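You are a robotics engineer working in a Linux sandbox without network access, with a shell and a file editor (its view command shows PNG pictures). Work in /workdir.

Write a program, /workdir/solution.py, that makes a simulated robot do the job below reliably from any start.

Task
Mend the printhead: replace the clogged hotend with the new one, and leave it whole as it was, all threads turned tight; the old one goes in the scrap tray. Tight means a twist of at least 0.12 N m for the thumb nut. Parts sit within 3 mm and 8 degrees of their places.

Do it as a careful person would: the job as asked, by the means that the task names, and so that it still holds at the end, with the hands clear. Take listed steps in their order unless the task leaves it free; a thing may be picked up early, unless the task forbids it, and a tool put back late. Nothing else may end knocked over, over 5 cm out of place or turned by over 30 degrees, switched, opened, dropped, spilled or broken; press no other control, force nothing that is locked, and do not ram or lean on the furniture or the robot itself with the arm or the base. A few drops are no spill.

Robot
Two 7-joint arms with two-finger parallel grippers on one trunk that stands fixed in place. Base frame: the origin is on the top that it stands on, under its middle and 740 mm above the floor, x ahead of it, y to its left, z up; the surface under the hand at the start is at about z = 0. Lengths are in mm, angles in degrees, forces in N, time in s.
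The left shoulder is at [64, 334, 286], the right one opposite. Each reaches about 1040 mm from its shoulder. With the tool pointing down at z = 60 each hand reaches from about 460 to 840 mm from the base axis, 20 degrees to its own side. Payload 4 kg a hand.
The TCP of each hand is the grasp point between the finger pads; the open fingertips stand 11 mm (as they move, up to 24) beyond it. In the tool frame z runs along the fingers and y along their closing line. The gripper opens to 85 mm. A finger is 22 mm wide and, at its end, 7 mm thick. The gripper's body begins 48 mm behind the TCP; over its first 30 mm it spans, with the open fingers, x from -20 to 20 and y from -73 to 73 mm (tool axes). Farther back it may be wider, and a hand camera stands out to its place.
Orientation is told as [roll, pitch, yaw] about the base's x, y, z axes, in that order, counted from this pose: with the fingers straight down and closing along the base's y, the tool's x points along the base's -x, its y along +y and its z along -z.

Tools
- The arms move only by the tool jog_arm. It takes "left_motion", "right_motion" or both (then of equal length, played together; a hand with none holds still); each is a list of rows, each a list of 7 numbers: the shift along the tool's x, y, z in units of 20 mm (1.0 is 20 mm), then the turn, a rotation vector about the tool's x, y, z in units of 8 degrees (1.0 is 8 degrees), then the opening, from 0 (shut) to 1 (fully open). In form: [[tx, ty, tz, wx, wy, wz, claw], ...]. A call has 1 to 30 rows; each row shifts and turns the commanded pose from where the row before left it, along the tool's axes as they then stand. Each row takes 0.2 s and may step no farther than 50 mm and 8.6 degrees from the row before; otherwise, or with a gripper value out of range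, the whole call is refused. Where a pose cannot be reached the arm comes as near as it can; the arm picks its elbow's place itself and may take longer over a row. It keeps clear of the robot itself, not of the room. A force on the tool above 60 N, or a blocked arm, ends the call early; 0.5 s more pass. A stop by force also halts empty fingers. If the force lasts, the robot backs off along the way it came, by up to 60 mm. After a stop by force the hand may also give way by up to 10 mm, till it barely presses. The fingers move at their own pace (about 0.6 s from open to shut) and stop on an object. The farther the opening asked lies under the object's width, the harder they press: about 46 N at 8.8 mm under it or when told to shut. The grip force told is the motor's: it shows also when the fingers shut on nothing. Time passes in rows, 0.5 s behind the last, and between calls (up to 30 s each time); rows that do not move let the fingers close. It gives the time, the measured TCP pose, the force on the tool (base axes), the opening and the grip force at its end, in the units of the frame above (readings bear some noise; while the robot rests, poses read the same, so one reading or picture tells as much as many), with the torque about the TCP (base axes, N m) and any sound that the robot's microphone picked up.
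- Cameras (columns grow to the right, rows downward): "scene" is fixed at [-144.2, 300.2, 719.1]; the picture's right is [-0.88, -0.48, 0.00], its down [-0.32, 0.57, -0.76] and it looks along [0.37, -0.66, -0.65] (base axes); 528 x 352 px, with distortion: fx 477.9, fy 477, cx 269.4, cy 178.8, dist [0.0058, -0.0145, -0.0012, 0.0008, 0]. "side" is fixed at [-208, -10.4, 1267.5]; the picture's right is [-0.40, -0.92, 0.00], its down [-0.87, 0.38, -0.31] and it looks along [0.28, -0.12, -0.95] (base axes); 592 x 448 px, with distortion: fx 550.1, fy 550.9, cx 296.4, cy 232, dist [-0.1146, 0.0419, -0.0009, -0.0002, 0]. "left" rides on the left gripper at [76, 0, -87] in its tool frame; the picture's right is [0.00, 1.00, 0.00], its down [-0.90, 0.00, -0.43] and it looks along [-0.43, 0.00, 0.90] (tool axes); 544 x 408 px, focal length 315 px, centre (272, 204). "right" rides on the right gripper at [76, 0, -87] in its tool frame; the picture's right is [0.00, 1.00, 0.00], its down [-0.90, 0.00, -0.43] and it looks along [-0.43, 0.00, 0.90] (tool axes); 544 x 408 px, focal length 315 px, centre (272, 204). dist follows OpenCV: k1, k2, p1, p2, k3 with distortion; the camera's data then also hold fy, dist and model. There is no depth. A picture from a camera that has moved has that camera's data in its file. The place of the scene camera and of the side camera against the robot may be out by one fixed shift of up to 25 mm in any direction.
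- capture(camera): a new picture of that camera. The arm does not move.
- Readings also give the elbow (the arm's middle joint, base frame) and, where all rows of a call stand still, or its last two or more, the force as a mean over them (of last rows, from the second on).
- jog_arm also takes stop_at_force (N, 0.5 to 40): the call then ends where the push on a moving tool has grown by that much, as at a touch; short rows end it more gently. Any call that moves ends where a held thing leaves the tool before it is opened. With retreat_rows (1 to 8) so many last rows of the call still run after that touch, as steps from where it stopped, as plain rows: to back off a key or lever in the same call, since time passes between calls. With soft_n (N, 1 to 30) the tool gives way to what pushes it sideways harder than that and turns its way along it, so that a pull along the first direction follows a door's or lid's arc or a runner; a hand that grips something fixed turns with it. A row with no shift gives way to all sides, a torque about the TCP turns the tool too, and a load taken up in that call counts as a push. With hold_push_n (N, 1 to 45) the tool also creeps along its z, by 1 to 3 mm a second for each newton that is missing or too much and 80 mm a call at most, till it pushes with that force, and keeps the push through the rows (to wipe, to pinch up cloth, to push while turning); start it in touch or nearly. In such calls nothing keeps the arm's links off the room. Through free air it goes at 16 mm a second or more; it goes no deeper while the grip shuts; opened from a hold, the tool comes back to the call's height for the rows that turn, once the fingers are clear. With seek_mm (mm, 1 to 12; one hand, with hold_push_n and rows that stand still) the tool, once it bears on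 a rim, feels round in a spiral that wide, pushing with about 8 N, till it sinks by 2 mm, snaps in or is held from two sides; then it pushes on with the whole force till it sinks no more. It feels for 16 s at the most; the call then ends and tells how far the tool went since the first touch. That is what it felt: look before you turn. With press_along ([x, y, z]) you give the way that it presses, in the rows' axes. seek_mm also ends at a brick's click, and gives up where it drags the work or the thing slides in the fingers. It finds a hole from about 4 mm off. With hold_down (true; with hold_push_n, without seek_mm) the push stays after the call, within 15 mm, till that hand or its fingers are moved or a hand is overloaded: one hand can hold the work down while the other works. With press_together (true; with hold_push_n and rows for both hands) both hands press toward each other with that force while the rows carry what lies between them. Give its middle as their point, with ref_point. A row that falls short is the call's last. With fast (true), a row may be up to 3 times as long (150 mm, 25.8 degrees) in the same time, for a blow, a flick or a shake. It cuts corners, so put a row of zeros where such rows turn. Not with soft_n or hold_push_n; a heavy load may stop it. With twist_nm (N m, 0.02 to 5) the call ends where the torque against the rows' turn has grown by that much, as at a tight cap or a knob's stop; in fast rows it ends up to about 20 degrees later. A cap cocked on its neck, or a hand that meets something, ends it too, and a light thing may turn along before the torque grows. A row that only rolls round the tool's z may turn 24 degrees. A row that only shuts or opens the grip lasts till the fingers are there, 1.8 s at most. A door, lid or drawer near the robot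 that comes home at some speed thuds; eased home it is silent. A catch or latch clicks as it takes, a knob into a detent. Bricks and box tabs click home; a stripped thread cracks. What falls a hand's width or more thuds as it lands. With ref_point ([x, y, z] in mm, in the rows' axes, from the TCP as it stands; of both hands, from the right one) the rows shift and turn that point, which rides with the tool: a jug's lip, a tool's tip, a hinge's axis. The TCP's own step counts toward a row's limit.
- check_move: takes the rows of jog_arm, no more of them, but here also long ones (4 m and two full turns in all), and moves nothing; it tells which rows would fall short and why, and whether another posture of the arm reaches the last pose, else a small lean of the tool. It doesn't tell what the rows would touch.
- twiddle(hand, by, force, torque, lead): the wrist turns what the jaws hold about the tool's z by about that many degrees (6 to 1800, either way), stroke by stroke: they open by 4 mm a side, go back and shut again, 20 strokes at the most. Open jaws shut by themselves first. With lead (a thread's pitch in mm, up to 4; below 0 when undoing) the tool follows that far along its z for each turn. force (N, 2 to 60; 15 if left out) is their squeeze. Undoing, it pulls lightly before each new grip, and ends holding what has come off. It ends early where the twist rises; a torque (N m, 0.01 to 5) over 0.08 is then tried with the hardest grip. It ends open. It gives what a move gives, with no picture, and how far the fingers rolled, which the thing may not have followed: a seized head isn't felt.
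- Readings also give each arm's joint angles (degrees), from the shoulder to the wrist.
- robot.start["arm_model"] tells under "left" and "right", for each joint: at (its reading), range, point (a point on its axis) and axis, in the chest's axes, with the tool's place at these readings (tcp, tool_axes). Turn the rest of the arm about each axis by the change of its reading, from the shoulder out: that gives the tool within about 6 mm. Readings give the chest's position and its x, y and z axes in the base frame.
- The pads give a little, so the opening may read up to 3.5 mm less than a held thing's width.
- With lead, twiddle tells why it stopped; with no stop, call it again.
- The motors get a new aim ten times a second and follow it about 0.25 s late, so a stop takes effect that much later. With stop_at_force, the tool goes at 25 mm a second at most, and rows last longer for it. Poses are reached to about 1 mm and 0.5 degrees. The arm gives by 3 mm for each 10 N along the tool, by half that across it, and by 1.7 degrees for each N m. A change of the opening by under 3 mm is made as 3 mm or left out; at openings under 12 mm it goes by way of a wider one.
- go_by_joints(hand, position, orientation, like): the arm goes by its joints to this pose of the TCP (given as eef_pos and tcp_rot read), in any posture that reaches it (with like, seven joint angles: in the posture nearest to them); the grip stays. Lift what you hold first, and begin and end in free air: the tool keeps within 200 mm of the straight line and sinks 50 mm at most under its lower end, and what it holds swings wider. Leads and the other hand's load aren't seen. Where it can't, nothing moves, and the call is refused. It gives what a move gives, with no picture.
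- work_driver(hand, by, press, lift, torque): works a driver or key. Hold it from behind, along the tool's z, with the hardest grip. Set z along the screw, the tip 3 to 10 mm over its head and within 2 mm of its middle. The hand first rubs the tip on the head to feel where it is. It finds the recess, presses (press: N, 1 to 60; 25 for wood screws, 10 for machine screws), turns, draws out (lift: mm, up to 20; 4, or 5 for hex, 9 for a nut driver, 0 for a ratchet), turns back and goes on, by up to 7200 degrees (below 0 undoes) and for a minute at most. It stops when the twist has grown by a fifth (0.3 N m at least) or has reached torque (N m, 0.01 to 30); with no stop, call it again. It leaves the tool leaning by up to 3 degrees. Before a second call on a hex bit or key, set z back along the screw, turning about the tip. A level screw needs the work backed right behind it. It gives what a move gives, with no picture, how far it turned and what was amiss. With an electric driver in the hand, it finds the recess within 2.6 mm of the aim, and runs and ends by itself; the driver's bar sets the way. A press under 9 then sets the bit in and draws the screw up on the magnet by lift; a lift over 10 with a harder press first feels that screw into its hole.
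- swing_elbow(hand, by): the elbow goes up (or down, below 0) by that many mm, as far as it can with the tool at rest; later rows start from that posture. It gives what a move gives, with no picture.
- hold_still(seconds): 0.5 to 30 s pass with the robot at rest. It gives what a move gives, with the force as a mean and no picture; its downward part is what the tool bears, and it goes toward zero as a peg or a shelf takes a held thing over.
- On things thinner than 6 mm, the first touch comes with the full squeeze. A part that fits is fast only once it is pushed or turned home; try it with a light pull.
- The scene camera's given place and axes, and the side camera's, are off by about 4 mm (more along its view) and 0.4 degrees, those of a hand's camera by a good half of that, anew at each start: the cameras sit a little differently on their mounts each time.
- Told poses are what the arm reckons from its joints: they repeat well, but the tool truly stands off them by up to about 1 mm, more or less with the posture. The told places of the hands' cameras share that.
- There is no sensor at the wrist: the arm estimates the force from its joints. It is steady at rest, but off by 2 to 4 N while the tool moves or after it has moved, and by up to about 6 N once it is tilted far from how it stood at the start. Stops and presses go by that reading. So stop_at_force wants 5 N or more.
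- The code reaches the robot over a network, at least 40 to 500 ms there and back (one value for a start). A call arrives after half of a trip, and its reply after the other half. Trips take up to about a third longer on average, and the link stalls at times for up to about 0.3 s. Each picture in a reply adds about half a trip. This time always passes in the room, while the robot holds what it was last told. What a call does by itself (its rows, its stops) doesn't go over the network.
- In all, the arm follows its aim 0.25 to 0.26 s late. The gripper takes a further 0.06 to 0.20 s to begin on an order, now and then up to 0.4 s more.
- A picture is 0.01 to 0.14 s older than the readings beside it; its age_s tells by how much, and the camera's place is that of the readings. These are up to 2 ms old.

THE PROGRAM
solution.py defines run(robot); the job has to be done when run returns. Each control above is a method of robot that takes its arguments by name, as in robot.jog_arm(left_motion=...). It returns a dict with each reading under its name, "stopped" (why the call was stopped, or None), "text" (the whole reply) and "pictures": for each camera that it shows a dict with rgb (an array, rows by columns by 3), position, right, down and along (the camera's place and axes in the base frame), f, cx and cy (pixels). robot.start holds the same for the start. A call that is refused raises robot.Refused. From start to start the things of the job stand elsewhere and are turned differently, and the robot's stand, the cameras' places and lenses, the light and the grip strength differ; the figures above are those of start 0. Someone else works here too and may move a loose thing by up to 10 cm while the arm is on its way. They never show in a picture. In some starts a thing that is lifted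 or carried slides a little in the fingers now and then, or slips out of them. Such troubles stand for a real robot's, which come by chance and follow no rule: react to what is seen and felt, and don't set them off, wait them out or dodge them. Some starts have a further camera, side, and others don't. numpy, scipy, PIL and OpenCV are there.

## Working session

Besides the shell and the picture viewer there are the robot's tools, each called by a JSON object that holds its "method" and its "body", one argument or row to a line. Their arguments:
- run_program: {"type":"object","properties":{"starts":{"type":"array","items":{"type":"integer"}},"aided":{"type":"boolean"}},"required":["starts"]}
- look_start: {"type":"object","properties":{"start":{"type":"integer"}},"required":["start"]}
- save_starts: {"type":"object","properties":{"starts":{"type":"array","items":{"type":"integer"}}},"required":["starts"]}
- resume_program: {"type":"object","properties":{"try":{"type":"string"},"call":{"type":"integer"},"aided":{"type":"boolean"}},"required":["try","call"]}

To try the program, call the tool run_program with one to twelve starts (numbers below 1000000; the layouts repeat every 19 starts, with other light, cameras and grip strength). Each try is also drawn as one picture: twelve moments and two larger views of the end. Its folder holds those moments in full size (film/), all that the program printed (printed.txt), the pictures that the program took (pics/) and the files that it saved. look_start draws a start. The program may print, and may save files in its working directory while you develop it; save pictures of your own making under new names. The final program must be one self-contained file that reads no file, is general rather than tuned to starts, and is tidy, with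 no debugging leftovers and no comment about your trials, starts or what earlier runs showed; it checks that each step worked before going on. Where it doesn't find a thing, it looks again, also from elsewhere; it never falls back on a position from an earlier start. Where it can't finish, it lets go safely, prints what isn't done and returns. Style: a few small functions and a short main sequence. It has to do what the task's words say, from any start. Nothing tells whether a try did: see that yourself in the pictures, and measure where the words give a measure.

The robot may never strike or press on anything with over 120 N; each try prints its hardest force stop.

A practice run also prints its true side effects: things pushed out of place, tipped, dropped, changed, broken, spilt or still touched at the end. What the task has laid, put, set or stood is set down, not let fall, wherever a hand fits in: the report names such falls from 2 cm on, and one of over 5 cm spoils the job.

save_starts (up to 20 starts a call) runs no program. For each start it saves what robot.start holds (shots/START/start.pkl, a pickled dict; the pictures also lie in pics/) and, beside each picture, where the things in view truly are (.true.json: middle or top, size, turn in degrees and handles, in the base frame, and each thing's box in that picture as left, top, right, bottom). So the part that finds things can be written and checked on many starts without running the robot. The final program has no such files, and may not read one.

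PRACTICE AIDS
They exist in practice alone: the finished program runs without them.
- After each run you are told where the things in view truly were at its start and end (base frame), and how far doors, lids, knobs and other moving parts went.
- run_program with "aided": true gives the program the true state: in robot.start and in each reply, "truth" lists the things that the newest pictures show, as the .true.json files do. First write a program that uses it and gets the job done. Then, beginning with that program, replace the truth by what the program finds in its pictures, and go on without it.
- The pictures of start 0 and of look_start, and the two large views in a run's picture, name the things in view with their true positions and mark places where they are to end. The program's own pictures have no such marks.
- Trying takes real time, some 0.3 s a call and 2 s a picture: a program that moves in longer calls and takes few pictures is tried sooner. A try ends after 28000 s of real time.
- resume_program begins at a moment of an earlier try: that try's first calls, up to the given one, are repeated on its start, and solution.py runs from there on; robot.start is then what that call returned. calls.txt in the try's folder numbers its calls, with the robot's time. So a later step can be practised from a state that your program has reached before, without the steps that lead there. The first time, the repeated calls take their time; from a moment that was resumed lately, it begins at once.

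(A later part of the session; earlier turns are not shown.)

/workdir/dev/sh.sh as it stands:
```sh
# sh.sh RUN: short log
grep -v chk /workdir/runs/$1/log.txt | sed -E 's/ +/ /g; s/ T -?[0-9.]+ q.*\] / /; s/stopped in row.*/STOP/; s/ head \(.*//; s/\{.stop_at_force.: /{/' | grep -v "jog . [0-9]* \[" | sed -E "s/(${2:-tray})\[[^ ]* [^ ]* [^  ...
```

{"method": "run_program", "body": {
  "starts": [121,122,123,124,126,127,129,170,171,174,175,177],
  "aided": true
}}

```text
start 121: the program ran to its end; ended at 1519 s after 895 calls; force stops 0; side effects: none; picture: runs/031_start121/film.png
truly, at the start (base frame, mm): new hotend middle [66.0, -590.0, 7.0], turned 110.0 degrees; hotend clamp middle [170.0, -300.0, 52.0], turned -90.0 degrees; fan cover middle [170.0, -300.0, 61.0], turned -90.0 degrees; thumb nut middle [170.0, -266.0, 72.0], turned -90.0 degrees; thumb nut middle [170.0, -334.0, 72.0], turned -90.0 degrees; clogged hotend middle [158.0, -300.0, 43.0], turned -90.0 degrees; scrap top [220.0, -494.0, 4.0], turned 82.0 degrees; leaflet middle [465.0, -355.0, 133.0], turned -75.0 degrees; tape measure middle [520.0, 0.0, 33.0], turned 82.0 degrees; scrap tray middle [220.0, -494.0, 11.0], turned 82.0 degrees
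truly, at the end (base frame, mm): new hotend middle [159.0, -300.0, 43.0], turned -90.0 degrees; hotend clamp middle [170.0, -301.0, 53.0], turned -90.0 degrees; fan cover middle [170.0, -300.0, 61.0], turned -90.0 degrees; thumb nut middle [170.0, -266.0, 77.0], turned -30.0 degrees; thumb nut middle [170.0, -334.0, 77.0], turned -29.0 degrees; clogged hotend middle [221.0, -477.0, 11.0], turned -8.0 degrees; scrap top [220.0, -494.0, 4.0], turned 82.0 degrees; parts rest middle [190.0, -172.0, 6.0], turned -72.0 degrees; scrap tray middle [220.0, -494.0, 11.0], turned 82.0 degrees; leaflet middle [465.0, -355.0, 133.0], turned -75.0 degrees
DROP new hotend [ 195. -246.  125.]
trying again: the new hotend is not in the fingers
trying again: the fingers met something beside the new hotend
trying again: the new hotend is not in the fingers
DROP hotend clamp [ 170. -293.  124.]
trying again: the hotend clamp is not in the fingers
DROP left thumb nut [ 169. -266.  124.]
trying again: the left thumb nut is not in the fingers

start 122: the program ran to its end; ended at 869 s after 736 calls; force stops 0; side effects: none; picture: runs/031_start122/film.png
truly, at the start (base frame, mm): new hotend middle [105.0, -229.0, 7.0], turned 66.0 degrees; hotend clamp middle [170.0, -100.0, 52.0], turned -90.0 degrees; fan cover middle [170.0, -100.0, 61.0], turned -90.0 degrees; thumb nut middle [170.0, -66.0, 72.0], turned -90.0 degrees; thumb nut middle [170.0, -134.0, 72.0], turned -90.0 degrees; clogged hotend middle [158.0, -100.0, 43.0], turned -90.0 degrees; scrap top [224.0, -346.0, 4.0], turned -111.0 degrees; leaflet middle [418.0, -86.0, 133.0], turned -89.0 degrees; scrap tray middle [224.0, -346.0, 11.0], turned -111.0 degrees; tape measure middle [520.0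, 200.0, 33.0], turned 82.0 degrees
truly, at the end (base frame, mm): new hotend middle [183.0, -56.0, 43.0], turned 2.0 degrees; hotend clamp middle [275.0, 203.0, 3.0], turned -90.0 degrees; fan cover middle [254.0, 14.0, 13.0], turned -116.0 degrees; thumb nut middle [231.0, -220.0, 6.0], turned 81.0 degrees; thumb nut middle [68.0, -132.0, 6.0], turned 83.0 degrees; clogged hotend middle [222.0, -346.0, 11.0], turned 114.0 degrees; scrap top [224.0, -346.0, 4.0], turned -111.0 degrees; parts rest middle [156.0, 65.0, 6.0], turned -79.0 degrees; black plug middle [170.0, 411.0, 6.0], turned -90.0 degrees
DROP left thumb nut [ 191. -120.  125.]
trying again: the left thumb nut is not in the fingers
DROP fan cover [247.  -6. 125.]
trying again: the fan cover is not in the fingers
DROP new hotend [188. -80. 119.]
trying again: the new hotend is not in the fingers
trying again: the fingers met something beside the new hotend
trying again: the new hotend does not go down into its place
DROP new hotend [175. -70. 120.]
trying again: the new hotend is not in the fingers
trying again: the fingers met something beside the new hotend
trying again: the new hotend is not in the fingers
trying again: the fingers met something over the new hotend
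trying again: the fingers met something over the new hotend
trying again: the fingers met something over the new hotend
trying again: the fingers met something over the new hotend
trying again: the fingers met something over the new hotend
trying again: the fingers met something over the new hotend
trying again: the new hotend is not in the fingers
Stopped: the new hotend could not be brought to its place. Not done: put on the new hotend; put on the hotend clamp; put on the fan cover; put on the left thumb nut; put on the right thumb nut.

start 123: the program ran to its end; ended at 1098 s after 838 calls; force stops 0; side effects: none; picture: runs/031_start123/film.png
truly, at the start (base frame, mm): new hotend middle [14.0, -178.0, 7.0], turned 10.0 degrees; hotend clamp middle [170.0, -50.0, 52.0], turned -90.0 degrees; fan cover middle [170.0, -50.0, 61.0], turned -90.0 degrees; thumb nut middle [170.0, -16.0, 72.0], turned -90.0 degrees; thumb nut middle [170.0, -84.0, 72.0], turned -90.0 degrees; clogged hotend middle [158.0, -50.0, 43.0], turned -90.0 degrees; scrap top [189.0, -259.0, 4.0], turned -63.0 degrees; leaflet middle [499.0, -33.0, 133.0], turned -96.0 degrees
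truly, at the end (base frame, mm): new hotend middle [158.0, -50.0, 43.0], turned -90.0 degrees; hotend clamp middle [170.0, -50.0, 53.0], turned 90.0 degrees; fan cover middle [170.0, -50.0, 61.0], turned -90.0 degrees; thumb nut middle [170.0, -16.0, 77.0], turned 41.0 degrees; thumb nut middle [170.0, -84.0, 77.0], turned 78.0 degrees; clogged hotend middle [188.0, -265.0, 11.0], turned 71.0 degrees; scrap top [188.0, -270.0, 4.0], turned -64.0 degrees; parts rest middle [223.0, 56.0, 6.0], turned -91.0 degrees; scrap tray middle [188.0, -270.0, 11.0], turned -64.0 degrees; leaflet middle [499.0, -33.0, 133.0], turned -96.0 degrees
DROP left thumb nut [ 252. -162.  124.]
trying again: the left thumb nut is not in the fingers
DROP hotend clamp [ 205. -104.  125.]
trying again: the hotend clamp is not in the fingers
trying again: the new hotend does not go down into its place
trying again: the fingers met something beside the hotend clamp
DROP hotend clamp [ 238. -166.  125.]
trying again: the hotend clamp is not in the fingers
trying again: the fingers met something beside the hotend clamp
trying again: the hotend clamp is not in the fingers
trying again: the hotend clamp is not in the fingers
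trying again: the hotend clamp is not in the fingers
trying again: the hotend clamp lay where the fingers could not get beside it
trying again: the fan cover is not in the fingers
trying again: the left thumb nut is not where it should be
trying again: the left arm was stopped (stopped in row 6 (left hand): the held thing left the tool; the commanded pose is now the measured one)

start 124: the program ran to its end; ended at 600 s after 471 calls; force stops 0; side effects: none; picture: runs/031_start124/film.png
truly, at the start (base frame, mm): new hotend middle [69.0, -165.0, 7.0], turned -95.0 degrees; fan cover middle [170.0, -100.0, 61.0], turned -90.0 degrees; thumb nut middle [170.0, -66.0, 72.0], turned -90.0 degrees; thumb nut middle [170.0, -134.0, 72.0], turned -90.0 degrees; clogged hotend middle [158.0, -100.0, 43.0], turned -90.0 degrees; scrap top [243.0, -268.0, 4.0], turned -121.0 degrees; leaflet middle [488.0, -154.0, 133.0], turned -95.0 degrees; parts rest middle [267.0, 52.0, 6.0], turned -63.0 degrees; scrap tray middle [243.0, -268.0, 11.0], turned -121.0 degrees; tape measure middle [520.0, 200.0, 33.0], turned 82.0 degrees
truly, at the end (base frame, mm): new hotend middle [157.0, -100.0, 43.0], turned -90.0 degrees; hotend clamp middle [169.0, -100.0, 53.0], turned -90.0 degrees; fan cover middle [170.0, -99.0, 61.0], turned -90.0 degrees; thumb nut middle [170.0, -66.0, 77.0], turned 82.0 degrees; thumb nut middle [170.0, -134.0, 77.0], turned 81.0 degrees; clogged hotend middle [243.0, -270.0, 11.0], turned -31.0 degrees; scrap top [243.0, -268.0, 4.0], turned -121.0 degrees; scrap tray middle [243.0, -268.0, 11.0], turned -121.0 degrees; parts rest middle [269.0, 52.0, 6.0], turned -61.0 degrees; leaflet middle [488.0, -154.0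, 133.0], turned -95.0 degrees
DROP fan cover [214. -28. 125.]
trying again: the fan cover is not in the fingers

start 126: the program ran to its end; ended at 2330 s after 1940 calls; force stops 0; side effects: ph cover is still touched; picture: runs/031_start126/film.png
truly, at the start (base frame, mm): new hotend middle [141.0, -564.0, 7.0], turned 17.0 degrees; fan cover middle [170.0, -300.0, 61.0], turned -90.0 degrees; thumb nut middle [170.0, -266.0, 72.0], turned -90.0 degrees; thumb nut middle [170.0, -334.0, 72.0], turned -90.0 degrees; clogged hotend middle [158.0, -300.0, 43.0], turned -90.0 degrees; scrap top [266.0, -465.0, 4.0], turned -47.0 degrees; tape measure middle [520.0, 0.0, 33.0], turned 82.0 degrees; leaflet middle [485.0, -326.0, 133.0], turned -88.0 degrees; scrap tray middle [266.0, -465.0, 11.0], turned -47.0 degrees; parts rest middle [183.0, -183.0, 6.0], turned -80.0 degrees
truly, at the end (base frame, mm): new hotend middle [158.0, -300.0, 43.0], turned -90.0 degrees; hotend clamp middle [171.0, -301.0, 53.0], turned -90.0 degrees; fan cover middle [78.0, -272.0, 30.0], turned -37.0 degrees; thumb nut middle [251.0, -199.0, 9.0], turned -149.0 degrees; thumb nut middle [320.0, -275.0, 6.0], turned 40.0 degrees; clogged hotend middle [266.0, -467.0, 11.0], turned -2.0 degrees; scrap top [266.0, -466.0, 4.0], turned -47.0 degrees; black plug middle [170.0, 259.0, 6.0], turned -90.0 degrees; black plug middle [170.0, 211.0, 6.0], turned -90.0 degrees; black lead middle [49.0, 235.0, 3.0]
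DROP left thumb nut [ 178. -267.  125.]
trying again: the left thumb nut is not in the fingers
DROP hotend clamp [ 173. -284.  125.]
trying again: the hotend clamp is not in the fingers
DROP new hotend [ 155. -552.  125.]
trying again: the new hotend is not in the fingers
DROP fan cover [ 164. -267.  124.]
trying again: the fan cover is not in the fingers
trying again: the left arm finds no way
trying again: the fan cover is not where it should be
trying again: the fan cover is not in the fingers
trying again: the fan cover is not in the fingers
trying again: the fan cover is not where it should be
trying again: the fan cover lay where the fingers could not get beside it
trying again: the fan cover is not where it should be
trying again: the fan cover is not where it should be
trying again: the fan cover is not where it should be
trying again: the left arm did not arrive (it fell short)
trying again: the fan cover lay where the fingers could not get beside it
trying again: the left arm finds no way
trying again: the fan cover is not where it should be
Stopped: the fan cover could not be brought to its place. Not done: put on the fan cover; put on the left thumb nut; put on the right thumb nut.

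start 127: the program ran to its end; ended at 966 s after 634 calls; force stops 0; side effects: none; picture: runs/031_start127/film.png
truly, at the start (base frame, mm): new hotend middle [163.0, -208.0, 7.0], turned 162.0 degrees; fan cover middle [170.0, -100.0, 61.0], turned -90.0 degrees; thumb nut middle [170.0, -66.0, 72.0], turned -90.0 degrees; thumb nut middle [170.0, -134.0, 72.0], turned -90.0 degrees; clogged hotend middle [158.0, -100.0, 43.0], turned -90.0 degrees; scrap top [286.0, -298.0, 4.0], turned -98.0 degrees; leaflet middle [485.0, -207.0, 133.0], turned -97.0 degrees; tape measure middle [520.0, 200.0, 33.0], turned 82.0 degrees; scrap tray middle [286.0, -298.0, 11.0], turned -98.0 degrees; parts rest middle [251.0, 139.0, 6.0], turned -122.0 degrees
truly, at the end (base frame, mm): new hotend middle [159.0, -100.0, 43.0], turned -90.0 degrees; hotend clamp middle [171.0, -100.0, 53.0], turned -90.0 degrees; fan cover middle [170.0, -100.0, 61.0], turned 90.0 degrees; thumb nut middle [170.0, -66.0, 77.0], turned 79.0 degrees; thumb nut middle [170.0, -134.0, 77.0], turned 81.0 degrees; clogged hotend middle [286.0, -298.0, 11.0], turned -8.0 degrees; scrap top [286.0, -299.0, 4.0], turned -98.0 degrees; scrap tray middle [286.0, -299.0, 11.0], turned -98.0 degrees; parts rest middle [251.0, 139.0, 6.0], turned -122.0 degrees; leaflet middle [485.0, -207.0, 133.0], turned -97.0 degrees
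DROP clogged hotend [ 211. -187.  124.]
trying again: the clogged hotend is not in the fingers
DROP fan cover [ 104. -128.  123.]
trying again: the fan cover is not in the fingers
trying again: the fan cover is upside down

start 129: the program ran to its end; ended at 1005 s after 732 calls; force stops 0; side effects: none; picture: runs/031_start129/film.png
truly, at the start (base frame, mm): new hotend middle [-2.0, -231.0, 7.0], turned 163.0 degrees; hotend clamp middle [120.0, -50.0, 52.0], turned -90.0 degrees; fan cover middle [120.0, -50.0, 61.0], turned -90.0 degrees; thumb nut middle [120.0, -16.0, 72.0], turned -90.0 degrees; thumb nut middle [120.0, -84.0, 72.0], turned -90.0 degrees; clogged hotend middle [108.0, -50.0, 43.0], turned -90.0 degrees; scrap top [176.0, -289.0, 4.0], turned -79.0 degrees; leaflet middle [373.0, -25.0, 133.0], turned -98.0 degrees
truly, at the end (base frame, mm): new hotend middle [108.0, -50.0, 43.0], turned -89.0 degrees; hotend clamp middle [120.0, -50.0, 53.0], turned -89.0 degrees; fan cover middle [120.0, -50.0, 61.0], turned -89.0 degrees; thumb nut middle [120.0, -16.0, 77.0], turned 120.0 degrees; thumb nut middle [120.0, -84.0, 77.0], turned 77.0 degrees; clogged hotend middle [176.0, -287.0, 11.0], turned -80.0 degrees; scrap top [176.0, -289.0, 4.0], turned -79.0 degrees; scrap tray middle [176.0, -289.0, 11.0], turned -79.0 degrees; leaflet middle [373.0, -25.0, 133.0], turned -98.0 degrees; parts rest middle [122.0, 154.0, 6.0], turned -54.0 degrees
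DROP hotend clamp [204.  -0. 226.]
trying again: the hotend clamp is not in the fingers
trying again: the fingers met something beside the hotend clamp
DROP hotend clamp [316. 181. 153.]
trying again: the hotend clamp is not in the fingers
trying again: the left thumb nut is not where it should be
trying again: the left thumb nut is not where it should be
trying again: the left thumb nut is not where it should be

start 170: the program ran to its end; ended at 931 s after 758 calls; force stops 0; side effects: none; picture: runs/031_start170/film.png
truly, at the start (base frame, mm): new hotend middle [155.0, -289.0, 7.0], turned -166.0 degrees; fan cover middle [170.0, -100.0, 61.0], turned -90.0 degrees; thumb nut middle [170.0, -66.0, 72.0], turned -90.0 degrees; thumb nut middle [170.0, -134.0, 72.0], turned -90.0 degrees; clogged hotend middle [158.0, -100.0, 43.0], turned -90.0 degrees; scrap top [260.0, -281.0, 4.0], turned -73.0 degrees; leaflet middle [481.0, -163.0, 133.0], turned -92.0 degrees; tape measure middle [520.0, 200.0, 33.0], turned 82.0 degrees; parts rest middle [259.0, 80.0, 6.0], turned -125.0 degrees; scrap tray middle [260.0, -281.0, 11.0], turned -73.0 degrees
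truly, at the end (base frame, mm): new hotend middle [157.0, -101.0, 43.0], turned 90.0 degrees; hotend clamp middle [170.0, -101.0, 53.0], turned 90.0 degrees; fan cover middle [169.0, -100.0, 61.0], turned -90.0 degrees; thumb nut middle [171.0, -66.0, 73.0], turned -91.0 degrees; thumb nut middle [170.0, -134.0, 77.0], turned 80.0 degrees; clogged hotend middle [255.0, -284.0, 11.0], turned 151.0 degrees; scrap top [261.0, -282.0, 4.0], turned -73.0 degrees; scrap tray middle [261.0, -282.0, 11.0], turned -73.0 degrees; parts rest middle [259.0, 80.0, 6.0], turned -125.0 degrees; leaflet middle [481.0, -163.0, 133.0], turned -92.0 degrees
DROP left thumb nut [173. -46. 126.]
trying again: the left thumb nut is not in the fingers
DROP hotend clamp [147. -36. 125.]
trying again: the hotend clamp is not in the fingers
DROP new hotend [226. -86. 125.]
trying again: the new hotend is not in the fingers
trying again: the fingers met something beside the hotend clamp
DROP hotend clamp [140.   0. 126.]
trying again: the hotend clamp is not in the fingers
trying again: the fan cover is not in the fingers
trying again: the left thumb nut is not where it should be
DROP left thumb nut [177. -18. 125.]
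trying again: the left thumb nut is not in the fingers

start 171: the program ran to its end; ended at 794 s after 612 calls; force stops 0; side effects: none; picture: runs/031_start171/film.png
truly, at the start (base frame, mm): new hotend middle [70.0, -163.0, 7.0], turned -57.0 degrees; fan cover middle [170.0, -100.0, 61.0], turned -90.0 degrees; thumb nut middle [170.0, -66.0, 72.0], turned -90.0 degrees; thumb nut middle [170.0, -134.0, 72.0], turned -90.0 degrees; clogged hotend middle [158.0, -100.0, 43.0], turned -90.0 degrees; scrap top [190.0, -301.0, 4.0], turned -68.0 degrees; leaflet middle [416.0, -192.0, 133.0], turned -98.0 degrees; tape measure middle [520.0, 200.0, 33.0], turned 82.0 degrees; scrap tray middle [190.0, -301.0, 11.0], turned -68.0 degrees
truly, at the end (base frame, mm): new hotend middle [158.0, -100.0, 43.0], turned -89.0 degrees; hotend clamp middle [170.0, -101.0, 53.0], turned -90.0 degrees; fan cover middle [170.0, -101.0, 61.0], turned -90.0 degrees; thumb nut middle [170.0, -66.0, 77.0], turned 83.0 degrees; thumb nut middle [170.0, -134.0, 77.0], turned 81.0 degrees; clogged hotend middle [183.0, -300.0, 29.0], turned -112.0 degrees; scrap top [190.0, -303.0, 4.0], turned -68.0 degrees; scrap tray middle [190.0, -303.0, 11.0], turned -68.0 degrees; parts rest middle [169.0, 47.0, 6.0], turned -108.0 degrees; leaflet middle [416.0, -192.0, 133.0], turned -98.0 degrees
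DROP clogged hotend [ 181. -216.  125.]
trying again: the clogged hotend is not in the fingers

start 174: the program ran to its end; ended at 860 s after 524 calls; force stops 0; side effects: none; picture: runs/031_start174/film.png
truly, at the start (base frame, mm): new hotend middle [39.0, -120.0, 7.0], turned 112.0 degrees; fan cover middle [170.0, -100.0, 61.0], turned -90.0 degrees; thumb nut middle [170.0, -66.0, 72.0], turned -90.0 degrees; thumb nut middle [170.0, -134.0, 72.0], turned -90.0 degrees; clogged hotend middle [158.0, -100.0, 43.0], turned -90.0 degrees; scrap top [178.0, -251.0, 4.0], turned -174.0 degrees; leaflet middle [397.0, -92.0, 133.0], turned -92.0 degrees; tape measure middle [520.0, 200.0, 33.0], turned 82.0 degrees
truly, at the end (base frame, mm): new hotend middle [158.0, -101.0, 43.0], turned -90.0 degrees; hotend clamp middle [170.0, -100.0, 53.0], turned -90.0 degrees; fan cover middle [170.0, -100.0, 61.0], turned -90.0 degrees; thumb nut middle [170.0, -66.0, 77.0], turned 78.0 degrees; thumb nut middle [170.0, -134.0, 77.0], turned 81.0 degrees; clogged hotend middle [178.0, -251.0, 11.0], turned -85.0 degrees; scrap top [178.0, -251.0, 4.0], turned -174.0 degrees; scrap tray middle [178.0, -251.0, 11.0], turned -174.0 degrees; parts rest middle [160.0, 29.0, 6.0], turned -74.0 degrees; leaflet middle [397.0, -92.0, 133.0], turned -92.0 degrees
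DROP hotend clamp [182. 114. 125.]
trying again: the hotend clamp is not in the fingers
trying again: the right thumb nut is not in the fingers

start 175: the program ran to its end; ended at 1564 s after 1243 calls; force stops 1, the hardest at 73 N; side effects: none; picture: runs/031_start175/film.png
truly, at the start (base frame, mm): new hotend middle [241.0, -589.0, 7.0], turned -69.0 degrees; fan cover middle [170.0, -300.0, 61.0], turned -90.0 degrees; thumb nut middle [170.0, -266.0, 72.0], turned -90.0 degrees; thumb nut middle [170.0, -334.0, 72.0], turned -90.0 degrees; clogged hotend middle [158.0, -300.0, 43.0], turned -90.0 degrees; scrap top [298.0, -430.0, 4.0], turned 4.0 degrees; leaflet middle [503.0, -329.0, 133.0], turned -89.0 degrees; scrap tray middle [298.0, -430.0, 11.0], turned 4.0 degrees; tape measure middle [520.0, 0.0, 33.0], turned 82.0 degrees
truly, at the end (base frame, mm): new hotend middle [158.0, -299.0, 43.0], turned -90.0 degrees; hotend clamp middle [170.0, -300.0, 53.0], turned -90.0 degrees; fan cover middle [123.0, -172.0, 6.0], turned -2.0 degrees; thumb nut middle [320.0, -275.0, 6.0], turned -7.0 degrees; thumb nut middle [325.0, -220.0, 6.0], turned -29.0 degrees; clogged hotend middle [296.0, -428.0, 11.0], turned 48.0 degrees; scrap top [298.0, -427.0, 4.0], turned 4.0 degrees; black plug middle [170.0, 211.0, 6.0], turned -90.0 degrees; black plug middle [170.0, 259.0, 6.0], turned -90.0 degrees; black lead middle [49.0, 235.0, 3.0]
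DROP fan cover [ 198. -222.  124.]
trying again: the fan cover is not in the fingers
DROP new hotend [ 337. -492.  126.]
trying again: the new hotend is not in the fingers
trying again: the fingers met something beside the new hotend
trying again: the new hotend is not in the fingers
trying again: the new hotend is not in the fingers
trying again: the new hotend is not in the fingers
trying again: the new hotend lay where the fingers could not get beside it
DROP hotend clamp [  88. -159.  124.]
trying again: the hotend clamp is not in the fingers
trying again: the fingers met something beside the fan cover
trying again: the left arm was stopped (stopped in row 6 (left hand): the held thing left the tool; the commanded pose is now the measured one)
DROP fan cover [ 200. -246.  125.]
trying again: the fan cover is not in the fingers
trying again: the fingers met something beside the fan cover
trying again: the fan cover is not in the fingers
trying again: the fan cover is not in the fingers
trying again: the fan cover is not in the fingers
trying again: the fingers met something beside the fan cover
trying again: the fan cover is not in the fingers
trying again: the fingers met something beside the fan cover
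trying again: the fan cover is not in the fingers
trying again: the fan cover is not in the fingers
trying again: the fan cover is not in the fingers
trying again: the fan cover lay where the fingers could not get beside it
Stopped: the fan cover could not be brought to its place. Not done: put on the fan cover; put on the left thumb nut; put on the right thumb nut.

start 177: the program ran to its end; ended at 1068 s after 751 calls; force stops 0; side effects: none; picture: runs/031_start177/film.png
truly, at the start (base frame, mm): new hotend middle [105.0, -215.0, 7.0], turned -136.0 degrees; hotend clamp middle [170.0, -100.0, 52.0], turned -90.0 degrees; fan cover middle [170.0, -100.0, 61.0], turned -90.0 degrees; thumb nut middle [170.0, -66.0, 72.0], turned -90.0 degrees; thumb nut middle [170.0, -134.0, 72.0], turned -90.0 degrees; clogged hotend middle [158.0, -100.0, 43.0], turned -90.0 degrees; scrap top [219.0, -249.0, 4.0], turned -115.0 degrees; leaflet middle [450.0, -194.0, 133.0], turned -85.0 degrees; scrap tray middle [219.0, -249.0, 11.0], turned -115.0 degrees; tape measure middle [520.0, 200.0, 33.0], turned 82.0 degrees; parts rest middle [263.0, 103.0, 6.0], turned -107.0 degrees
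truly, at the end (base frame, mm): new hotend middle [231.0, 119.0, 7.0], turned -106.0 degrees; hotend clamp middle [116.0, 88.0, 3.0], turned -90.0 degrees; fan cover middle [62.0, -135.0, 6.0], turned -88.0 degrees; thumb nut middle [172.0, 20.0, 6.0], turned 84.0 degrees; thumb nut middle [227.0, 19.0, 6.0], turned 116.0 degrees; clogged hotend middle [220.0, -246.0, 11.0], turned 66.0 degrees; scrap top [219.0, -249.0, 4.0], turned -115.0 degrees; parts rest middle [258.0, 102.0, 6.0], turned -106.0 degrees; black plug middle [170.0, 411.0, 6.0], turned -90.0 degrees
DROP fan cover [  64. -134.  124.]
trying again: the fan cover is not in the fingers
DROP new hotend [ 144. -160.  127.]
trying again: the new hotend is not in the fingers
trying again: the new hotend lay on its side
DROP new hotend [253. -21. 125.]
trying again: the new hotend is not in the fingers
trying again: the fingers met something beside the new hotend
trying again: the new hotend is not in the fingers
trying again: the fingers met something beside the new hotend
trying again: the new hotend is not in the fingers
trying again: the fingers met something beside the new hotend
trying again: the new hotend is not in the fingers
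trying again: the fingers met something beside the new hotend
trying again: the new hotend is not in the fingers
trying again: the fingers met something beside the new hotend
trying again: the new hotend is not in the fingers
trying again: the fingers met something beside the new hotend
Stopped: the new hotend could not be brought to its place. Not done: put on the new hotend; put on the hotend clamp; put on the fan cover; put on the left thumb nut; put on the right thumb nut.
```

```bash
cd /workdir; echo 177; sh dev/sh.sh 031_start177 'nut|cover|clamp|clo|tray' 120 | grep -v ' pic ' | tail -32 | head -22; echo 171;  sh dev/sh.sh 031_start171 'nut|cover|clamp|new' 150 | grep -A26 DROP; echo 175; grep -B5 -A2 '60 N\|7[0-9] N' runs/031_start175/log.txt | grep -v chk | sed -E 's/ +/ /g' | cut -c1-200 | head -12
```

```text
177
 962.5 < pick !! the new hotend is not in the fingers | new[228, 116, 7]/-116/0 
 965.3 spot new hotend 0.0 (243.8 126.0 0.0 y-8.3 t0) 0
 977.9 spot new hotend 1.0 (235.8 101.0 0.0 y-30.8 t0) 2 err [0.3 0.4 0. ] 0.2
 977.9 > pick new hotend (0.0 0.0 29.4 y0.0 t0) (0.0 0.0 29.4 y0.0 t0) 
 984.8 confirm new hotend (235.2 101.4 0.0 y-31.5 t0) moved 0.7 like 1.00 err [-0.3 0.5 0. ] -0.5
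 990.7 jog l 17 {8} [236.0, 101.5, 41.7] [-0.3, 0.0, 148.9] g 28.8 0.0 F [-0.6, 1.8, -1.7] 
 992.5 jog l 6 {7} [236.1, 101.7, 35.9] [-0.3, 0.1, 148.9] g 28.8 0.0 F [0.2, 2.1, -2.0] STOP
 993.5 jog l 1 {8} [235.1, 101.3, 35.8] [0.1, -0.2, 148.4] g 28.8 0.0 F [1.8, 1.3, -0.8] 
 995.0 jog l 4 {7} [235.4, 101.2, 35.6] [0.2, -0.2, 148.4] g 28.8 0.1 F [1.0, 3.0, -1.3] STOP
 996.0 jog l 1 {8} [234.9, 102.0, 35.7] [0.2, -0.2, 148.4] g 28.8 0.0 F [1.9, 2.1, -2.3] 
 997.5 jog l 4 {7} [234.8, 101.8, 35.6] [0.2, -0.2, 148.4] g 28.8 0.0 F [1.1, 1.5, 0.1] STOP
 997.5 < pick !! the fingers met something beside the new hotend | new[225, 108, 7]/-121/0 
 998.9 spot new hotend 0.0 (235.2 101.4 0.0 y-31.5 t0) 0
1011.0 spot new hotend 0.99 (235.4 101.3 0.0 y-30.0 t0) 2 err [ 0.3 -0.6 0. ] 0.0
1011.0 > pick new hotend (2.8 0.0 30.6 y0.0 t8) (2.8 0.0 30.6 y0.0 t8) 
1018.3 confirm new hotend (234.8 101.8 0.0 y-30.6 t0) moved 0.7 like 1.00 err [-0.4 -0.4 0. ] -0.6
1019.9 > grope_for new hotend (237.2 100.4 30.6 y-30.6 t8) 
1024.7 jog l 19 {8} [237.2, 100.0, 36.9] [-0.2, -7.8, 149.6] g 28.8 0.0 F [0.3, 1.4, 0.9] STOP
1027.2 < pick !! the new hotend is not in the fingers | new[228, 111, 7]/-105/0 
1029.7 spot new hotend 0.0 (234.8 101.8 0.0 y-30.6 t0) 0
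1041.2 spot new hotend 0.99 (242.7 115.3 0.0 y-16.0 t0) 2 err [ 0.3 -0.1 0. ] 1.0
1041.2 > pick new hotend (0.0 0.0 29.4 y0.0 t0) (0.0 0.0 29.4 y0.0 t0) 
171
 445.6 DROP clogged hotend (181.0 -216.2 125.1 y-61.2 t0)
 445.6 < put !! the clogged hotend is not in the fingers | clo[186, -215, 25]/165/90 tray[190, -303, 11]/-68/0
 447.4 spot clogged hotend 0.0 (181.1 -216.4 95.6 y-61.2 t0) 0
 451.9 pic 17 clo[186, -215, 25]/165/90 tray[190, -303, 11]/-68/0
 456.5 pic 18 clo[186, -215, 25]/165/90 tray[190, -303, 11]/-68/0
 456.5 spot clogged hotend 0.52 (187.1 -211.6 0.0 y76.5 t0) 2 err [-15.6 0.2 0. ] 1.5
 463.1 pic 19 clo[186, -215, 25]/165/90 tray[190, -303, 11]/-68/0
 466.1 pic 20 clo[186, -215, 25]/165/90 tray[190, -303, 11]/-68/0
 470.6 pic 21 clo[186, -215, 25]/165/90
 470.6 spot clogged hotend 0.01 (80.0 -157.8 0.0 y-147.1 t0) 5 err [ -39.8 -117.2 0. ] -42.1
 480.0 pic 22 clo[186, -215, 25]/165/90 tray[190, -303, 11]/-68/0
 484.6 pic 23 clo[186, -215, 25]/165/90 tray[190, -303, 11]/-68/0
 484.6 spot clogged hotend 0.27 (66.1 -164.4 0.0 y-157.9 t0) 2 err [ -29.8 -128.9 0. ] -52.9
 484.6 spot clogged hotend 0.25 (66.2 -164.9 0.0 y-156.6 t0) 7 err [ -29.4 -128.7 0. ] -51.6
 494.6 pic 24 clo[186, -215, 25]/165/90 tray[190, -303, 11]/-68/0
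 498.6 pic 25 clo[186, -215, 25]/165/90 tray[190, -303, 11]/-68/0
 498.6 spot clogged hotend 0.0 (66.2 -164.9 0.0 y-156.6 t0) 2 err [ -29.4 -128.7 0. ] -51.6
 498.6 spot clogged hotend 0.33 (122.2 26.4 0.0 y-22.1 t0) 9 err [-228.7 -124.1 0. ] 82.9
 509.2 pic 26 clo[186, -215, 25]/165/90 tray[190, -303, 11]/-68/0
 513.8 pic 27 clo[186, -215, 25]/165/90 tray[190, -303, 11]/-68/0
 513.8 spot clogged hotend 0.18 (179.7 61.5 0.0 y-7.8 t0) 2 err [-277.5 -77.6 0. ] -82.8
 525.2 go_ r 0 {'hand': 'right'} [60.1, -580.1, 330.1] [0.0, 0.0, 90.2] g 85.1 0.0 F [-0.6, -0.7, -0.6] 
 529.4 pic 28 clo[186, -215, 25]/165/90 tray[190, -303, 11]/-68/0
 533.7 pic 29 clo[186, -215, 25]/165/90 tray[190, -303, 11]/-68/0
 533.7 spot clogged hotend 0.21 (182.2 7.9 0.0 y162.2 t0) 13 err [-226.4 -61.4 0. ] 87.2
 552.6 pic 30 clo[186, -215, 25]/165/90 tray[190, -303, 11]/-68/0
 556.5 pic 31 clo[186, -215, 25]/165/90 tray[190, -303, 11]/-68/0
175
1323.3 jog l 1 [256.4, -195.0, 124.3] [10.1, -0.1, -173.3] g 59.9 0.0 F [0.6, 1.1, 2.9] T 0.13 q [72, 37, 6, 89, -10, 43, -66] 
1323.3 > grope_for fan cover (256.2 -194.5 29.0 y6.9 t10) 
1328.0 jog l 19 {'stop_at_force': 8} [256.1, -194.5, 29.5] [10.0, -0.1, -173.3] g 59.9 0.1 F [1.4, -0.2, 1.6] T 0.23 q [70, 46, 4, 93, -12, 30, -64] 
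1329.6 jog l 6 {'stop_at_force': 7} [256.2, -195.6, 25.9] [10.3, 0.0, -173.3] g 57.1 0.8 F [2.5, -1.3, 3.3] T 0.21 q [70, 46, 4, 93, -12, 30, -64] stopped in row 5 (left hand): the force on the tool c
1331.1 jog l 1 [256.2, -195.5, 27.7] [10.1, -0.1, -173.3] g 56.8 0.1 F [0.0, 0.0, 1.5] T 0.17 q [70, 46, 4, 93, -12, 30, -64] 
1332.8 jog l 1 [257.4, -179.9, 37.3] [9.0, -0.2, -174.2] g 0.0 39.6 F [1.2, 1.5, 0.9] T 0.2 q [70, 45, 4, 94, -11, 32, -63] stopped in row 1 (left hand): the force on the tool passed its limit at 73 N
1332.8 < pick !! the fan cover is not in the fingers | new[158, -299, 43]/-90/0 clamp[170, -300, 53]/-90/0 cover[256, -187, 6]/0/0 nut[320, -275, 6]/-7/0 nut[325, -220, 6]/-29/0 clo[296, -428, 11]/48/
1332.8 > recover fan cover 
```

```bash
cd /workdir; wc -l src/*; cat dev/mk.sh; cat src/a_geometry.py src/b_things.py
```

```text
   80 src/a_geometry.py
  143 src/b_things.py
  271 src/c_vision.py
  154 src/d_arm.py
  641 src/e_job.py
 1289 total
cd /workdir; cat src/*.py > dev/sol.py
case $1 in truth) cat dev/sol.py dev/aid.py dev/truthsee.py;; spy) cat dev/sol.py dev/aid.py;; *) cat dev/sol.py;; esac > solution.py
python -m pyflakes solution.py 2>/dev/null | head; python -c "import solution" && rm -f log.txt
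"""Replaces the printhead's clogged hotend.

Lengths are in mm and angles in degrees. A pose is a 4 x 4 matrix in the base frame. A part's frame lies at the middle
of its underside, x along its length; the fingers close along its y. The printhead's frame lies on the table under the
middle of the fan cover, x towards the extruder.
"""
import itertools
from contextlib import suppress
from dataclasses import dataclass, field
from functools import cached_property, partial

import cv2
import numpy as np
from numpy.linalg import inv, norm
from scipy.optimize import minimize
from scipy.spatial.transform import Rotation


class Mishap(Exception):
    """A step went wrong in a way that another try may put right."""


class Stuck(Exception):
    """The job cannot be finished."""


# ---------------------------------------------------------------- poses

def shift(x=0.0, y=0.0, z=0.0):
    pose = np.eye(4)
    pose[:3, 3] = x, y, z
    return pose


def turn(axes, degrees):
    pose = np.eye(4)
    pose[:3, :3] = Rotation.from_euler(axes, degrees, degrees=True).as_matrix()
    return pose


def flat(x, y, z, yaw):
    return shift(x, y, z) @ turn("z", yaw)


def apply(pose, points):
    """The points moved by one pose, or by each of a stack of poses."""
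    return points @ pose[..., :3, :3].swapaxes(-1, -2) + pose[..., None, :3, 3]


def rotvec(pose):
    return Rotation.from_matrix(pose[:3, :3]).as_rotvec(degrees=True)


def apart(a, b):
    """Distance and angle between two poses."""
    return norm(a[:3, 3] - b[:3, 3]), norm(rotvec(inv(a) @ b))


def nearest(poses, pose):
    """The index of the pose that is turned most like this one."""
    return int(np.argmin([apart(pose, other)[1] for other in poses]))


def heading(pose):
    return np.degrees(np.arctan2(pose[1, 0], pose[0, 0]))


def wrap(degrees):
    return (degrees + 180) % 360 - 180


def spaced(line):
    """Points a millimetre apart along a line."""
    along = np.r_[0, np.cumsum(norm(np.diff(line, axis=0), axis=1))]
    return np.transpose([np.interp(np.arange(0, along[-1] - 0.5), along, axis) for axis in line.T])


DOWN = turn("x", 180)  # fingers down, the camera on the +x side


# ---------------------------------------------------------------- the things

@dataclass(frozen=True)
class Face:
    """A level rectangle with rounded corners on a part; a circle where the corners meet."""
    length: float
    width: float
    z: float
    corner: float
    colour: str = ""
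    x: float = 0.0
    inner: float = 0.0     # its colour begins this far from its middle

    def rim(self, grown=0.0, z=None):
        """Points a millimetre apart along its edge, or along a line that much farther out."""
        angles = np.radians(np.repeat([0, 90, 180, 270], 16) + np.tile(np.linspace(0.1, 89.9, 16), 4))[np.r_[:64, 0]]
        outward = np.c_[np.cos(angles), np.sin(angles)]
        loop = np.sign(outward) * (np.array([self.length, self.width]) / 2 - self.corner) + (self.corner + grown) * outward
        return spaced(np.c_[loop + (self.x, 0), np.full(65, self.z if z is None else z)])

    def spots(self):
        """Points spread over the face, well inside its rim."""
        half = np.array([self.length, self.width]) / 2
        points = np.array(list(itertools.product(np.linspace(-1, 1, 9), np.linspace(-1, 1, 7)))) * (half - 1.5)
        beyond = norm(np.maximum(abs(points) - half + self.corner, 0), axis=1) - max(self.corner - 1.4, 0)
        points = points[(beyond <= 0) & (norm(points, axis=1) >= self.inner)]
        return np.c_[points + (self.x, 0), np.full(len(points), self.z)]


@dataclass(frozen=True)
class Shape:
    faces: tuple           # the top of its body first
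    holes: tuple = ()
    opening: float = 0.0   # of the fingers on their way past it
    margin: float = 0.0    # the fingertips stay this far above its underside
    slack: float = 0.0     # if the hand comes down to within this of its seat, it has gone in
    middle: float = 0.0    # of its whole length, from the middle of its body

    @property
    def size(self):
        return self.faces[0].length, self.faces[0].width, self.faces[0].z

    @property
    def round(self):
        return self.faces[0].length == 2 * self.faces[0].corner

    @property
    def symmetric(self):
        return len(self.faces) == 1

    @property
    def on_edge(self):
        """The same part standing on a long side, so that the fingers close on its two faces."""
        length, width, height = self.size
        return Shape((Face(length, height, width, 0.5),), opening=self.opening, margin=self.margin)


NUT = Shape((Face(18, 18, 11, 9, "yellow", inner=4),), (Face(5.5, 5.5, 11, 2.75),), opening=28, margin=2, slack=5.5)
COVER = Shape((Face(88, 46, 12, 3, "teal", inner=21),), (Face(38, 38, 12, 19),), opening=58, margin=2, slack=12)
CLAMP = Shape((Face(84, 30, 5, 3, "black", inner=13),), (Face(16, 16, 5, 0.5),), opening=42, margin=1, slack=12)
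NEW_HOTEND, OLD_HOTEND = (
    Shape((Face(26, 22, 14, 0.5, sink), Face(11.5, 16, 13, 0.5, block, x=-23)),
          opening=29, margin=5.5, slack=1.5, middle=-12)
    for sink, block in (("red", "silver"), ("finned", "burnt")))
HOTEND_BY_ENDS = Shape((Face(14, 50, 22, 0.5),), opening=72, margin=2)   # one that stands on its edge
TRAY = Shape((Face(120, 90, 22, 8, "yellow"),))
EXTRUDER = Shape((Face(66, 40, 44, 3, x=58),))   # with its feed block, from the hotend's seat

STUD_Y = 34         # the studs stand this far to either side of the printhead's middle
HOTEND_SEAT, CLAMP_SEAT, COVER_SEAT, NUT_SEAT = 36, 50, 55, 67   # heights above the table
NUT_TRAVEL = 4.8    # a nut that is off its thread rests this far above its seat
PITCH = 0.8         # of the thread
TIGHT = 0.12        # N m
TRAY_FLOOR = 4
LEAFLET_SLOPE, LEAFLET_TOP = np.radians(63), 265
HEAD_BOXES = (      # x, y and z ranges: board, plate, feed block, extruder
    ((-65, 104), (-75, 75), (0, 10)), ((-25, 88), (-44, 44), (0, 36)),
    ((21, 48), (-8, 8), (0, 50)), ((48, 92), (-21, 21), (0, 80)))


@dataclass(eq=False)
class Part:
    name: str
    shape: Shape
    seat: np.ndarray = None    # its place in the printhead's frame
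    pose: np.ndarray = None    # where it was last seen
    turned: float = 0.0        # how far a nut has been turned down its thread
    tried: list = field(default_factory=list)   # grasps that have failed where it lies now


def solid(pose, x, y, z, radius=0.0):
    """An obstacle: a box of these ranges in the pose's frame, swollen by the radius."""
    low, high = np.array([x, y, z], float).T
    return inv(pose @ shift(*(low + high) / 2)), (high - low) / 2, radius


def part_solid(part, top=None):
    length, width, height = part.shape.size
    return solid(part.pose, (-length / 2, length / 2), (-width / 2, width / 2), (0, top or height))


def walls(tray):
    x, y, z = np.array(tray.shape.size) / (2, 2, 1)
    return [solid(tray.pose @ turn("z", yaw), (far - 4, far), (-half, half), (0, z))
            for yaw, far, half in ((0, x, y), (90, y, x), (180, x, y), (270, y, x))]


def distance_to(obstacle, points):
    frame, half, radius = obstacle
    beyond = np.abs(points @ frame[:3, :3].T + frame[:3, 3]) - half
    return norm(np.maximum(beyond, 0), axis=-1) + np.minimum(beyond.max(-1), 0) - radius


# ---------------------------------------------------------------- the hand's build

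FULL_OPEN = 85.0
WRIST = 309.5                 # from the wrist joint to the TCP
SHOULDER_Z = 286
WRIST_RANGE = (250, 725)      # the wrist's distance from the shoulder
MAST = np.array([-25.0, 0.0])


def fingertip(gap):
    """How far the fingertips stand beyond the TCP."""
    return np.interp(gap, (0, 18, 30, 46, 60, 85), (23.9, 24.1, 23.6, 21.7, 19.0, 11.1))


def hand_balls(gap):
    """Balls that fill the hand and the wrist: rows of x, y, z and radius in the tool frame."""
    half, tip = gap / 2, fingertip(gap)
    finger = [(7, half + 3.5, tip - 4, 3.5), (-7, half + 3.5, tip - 4, 3.5), (0, half + 7, tip - 25, 9),
              (0, half + 20, tip - 55, 17), (0, 42 + gap / 8, -65, 20)]
    body = [(0, 0, -90, 40), (80, 0, -100, 24)] + [(0, 0, -z, 46) for z in (140, 195, 250, WRIST)]
    return np.array(finger + [(x, -y, z, r) for x, y, z, r in finger] + body)


def grasp(shape, yaw, pitch=0, roll=0):
    """The tool's pose in the part's frame. Pitch leans it about the closing line, roll across that."""
    dip = 10 * abs(np.sin(np.radians(pitch))) + (shape.opening / 2 + 3) * abs(np.sin(np.radians(roll)))
    lean = turn("ZYX", (yaw, pitch, roll))
    return shift(z=shape.margin + 4 + dip) @ lean @ shift(z=fingertip(shape.size[1]) - 4) @ DOWN
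```

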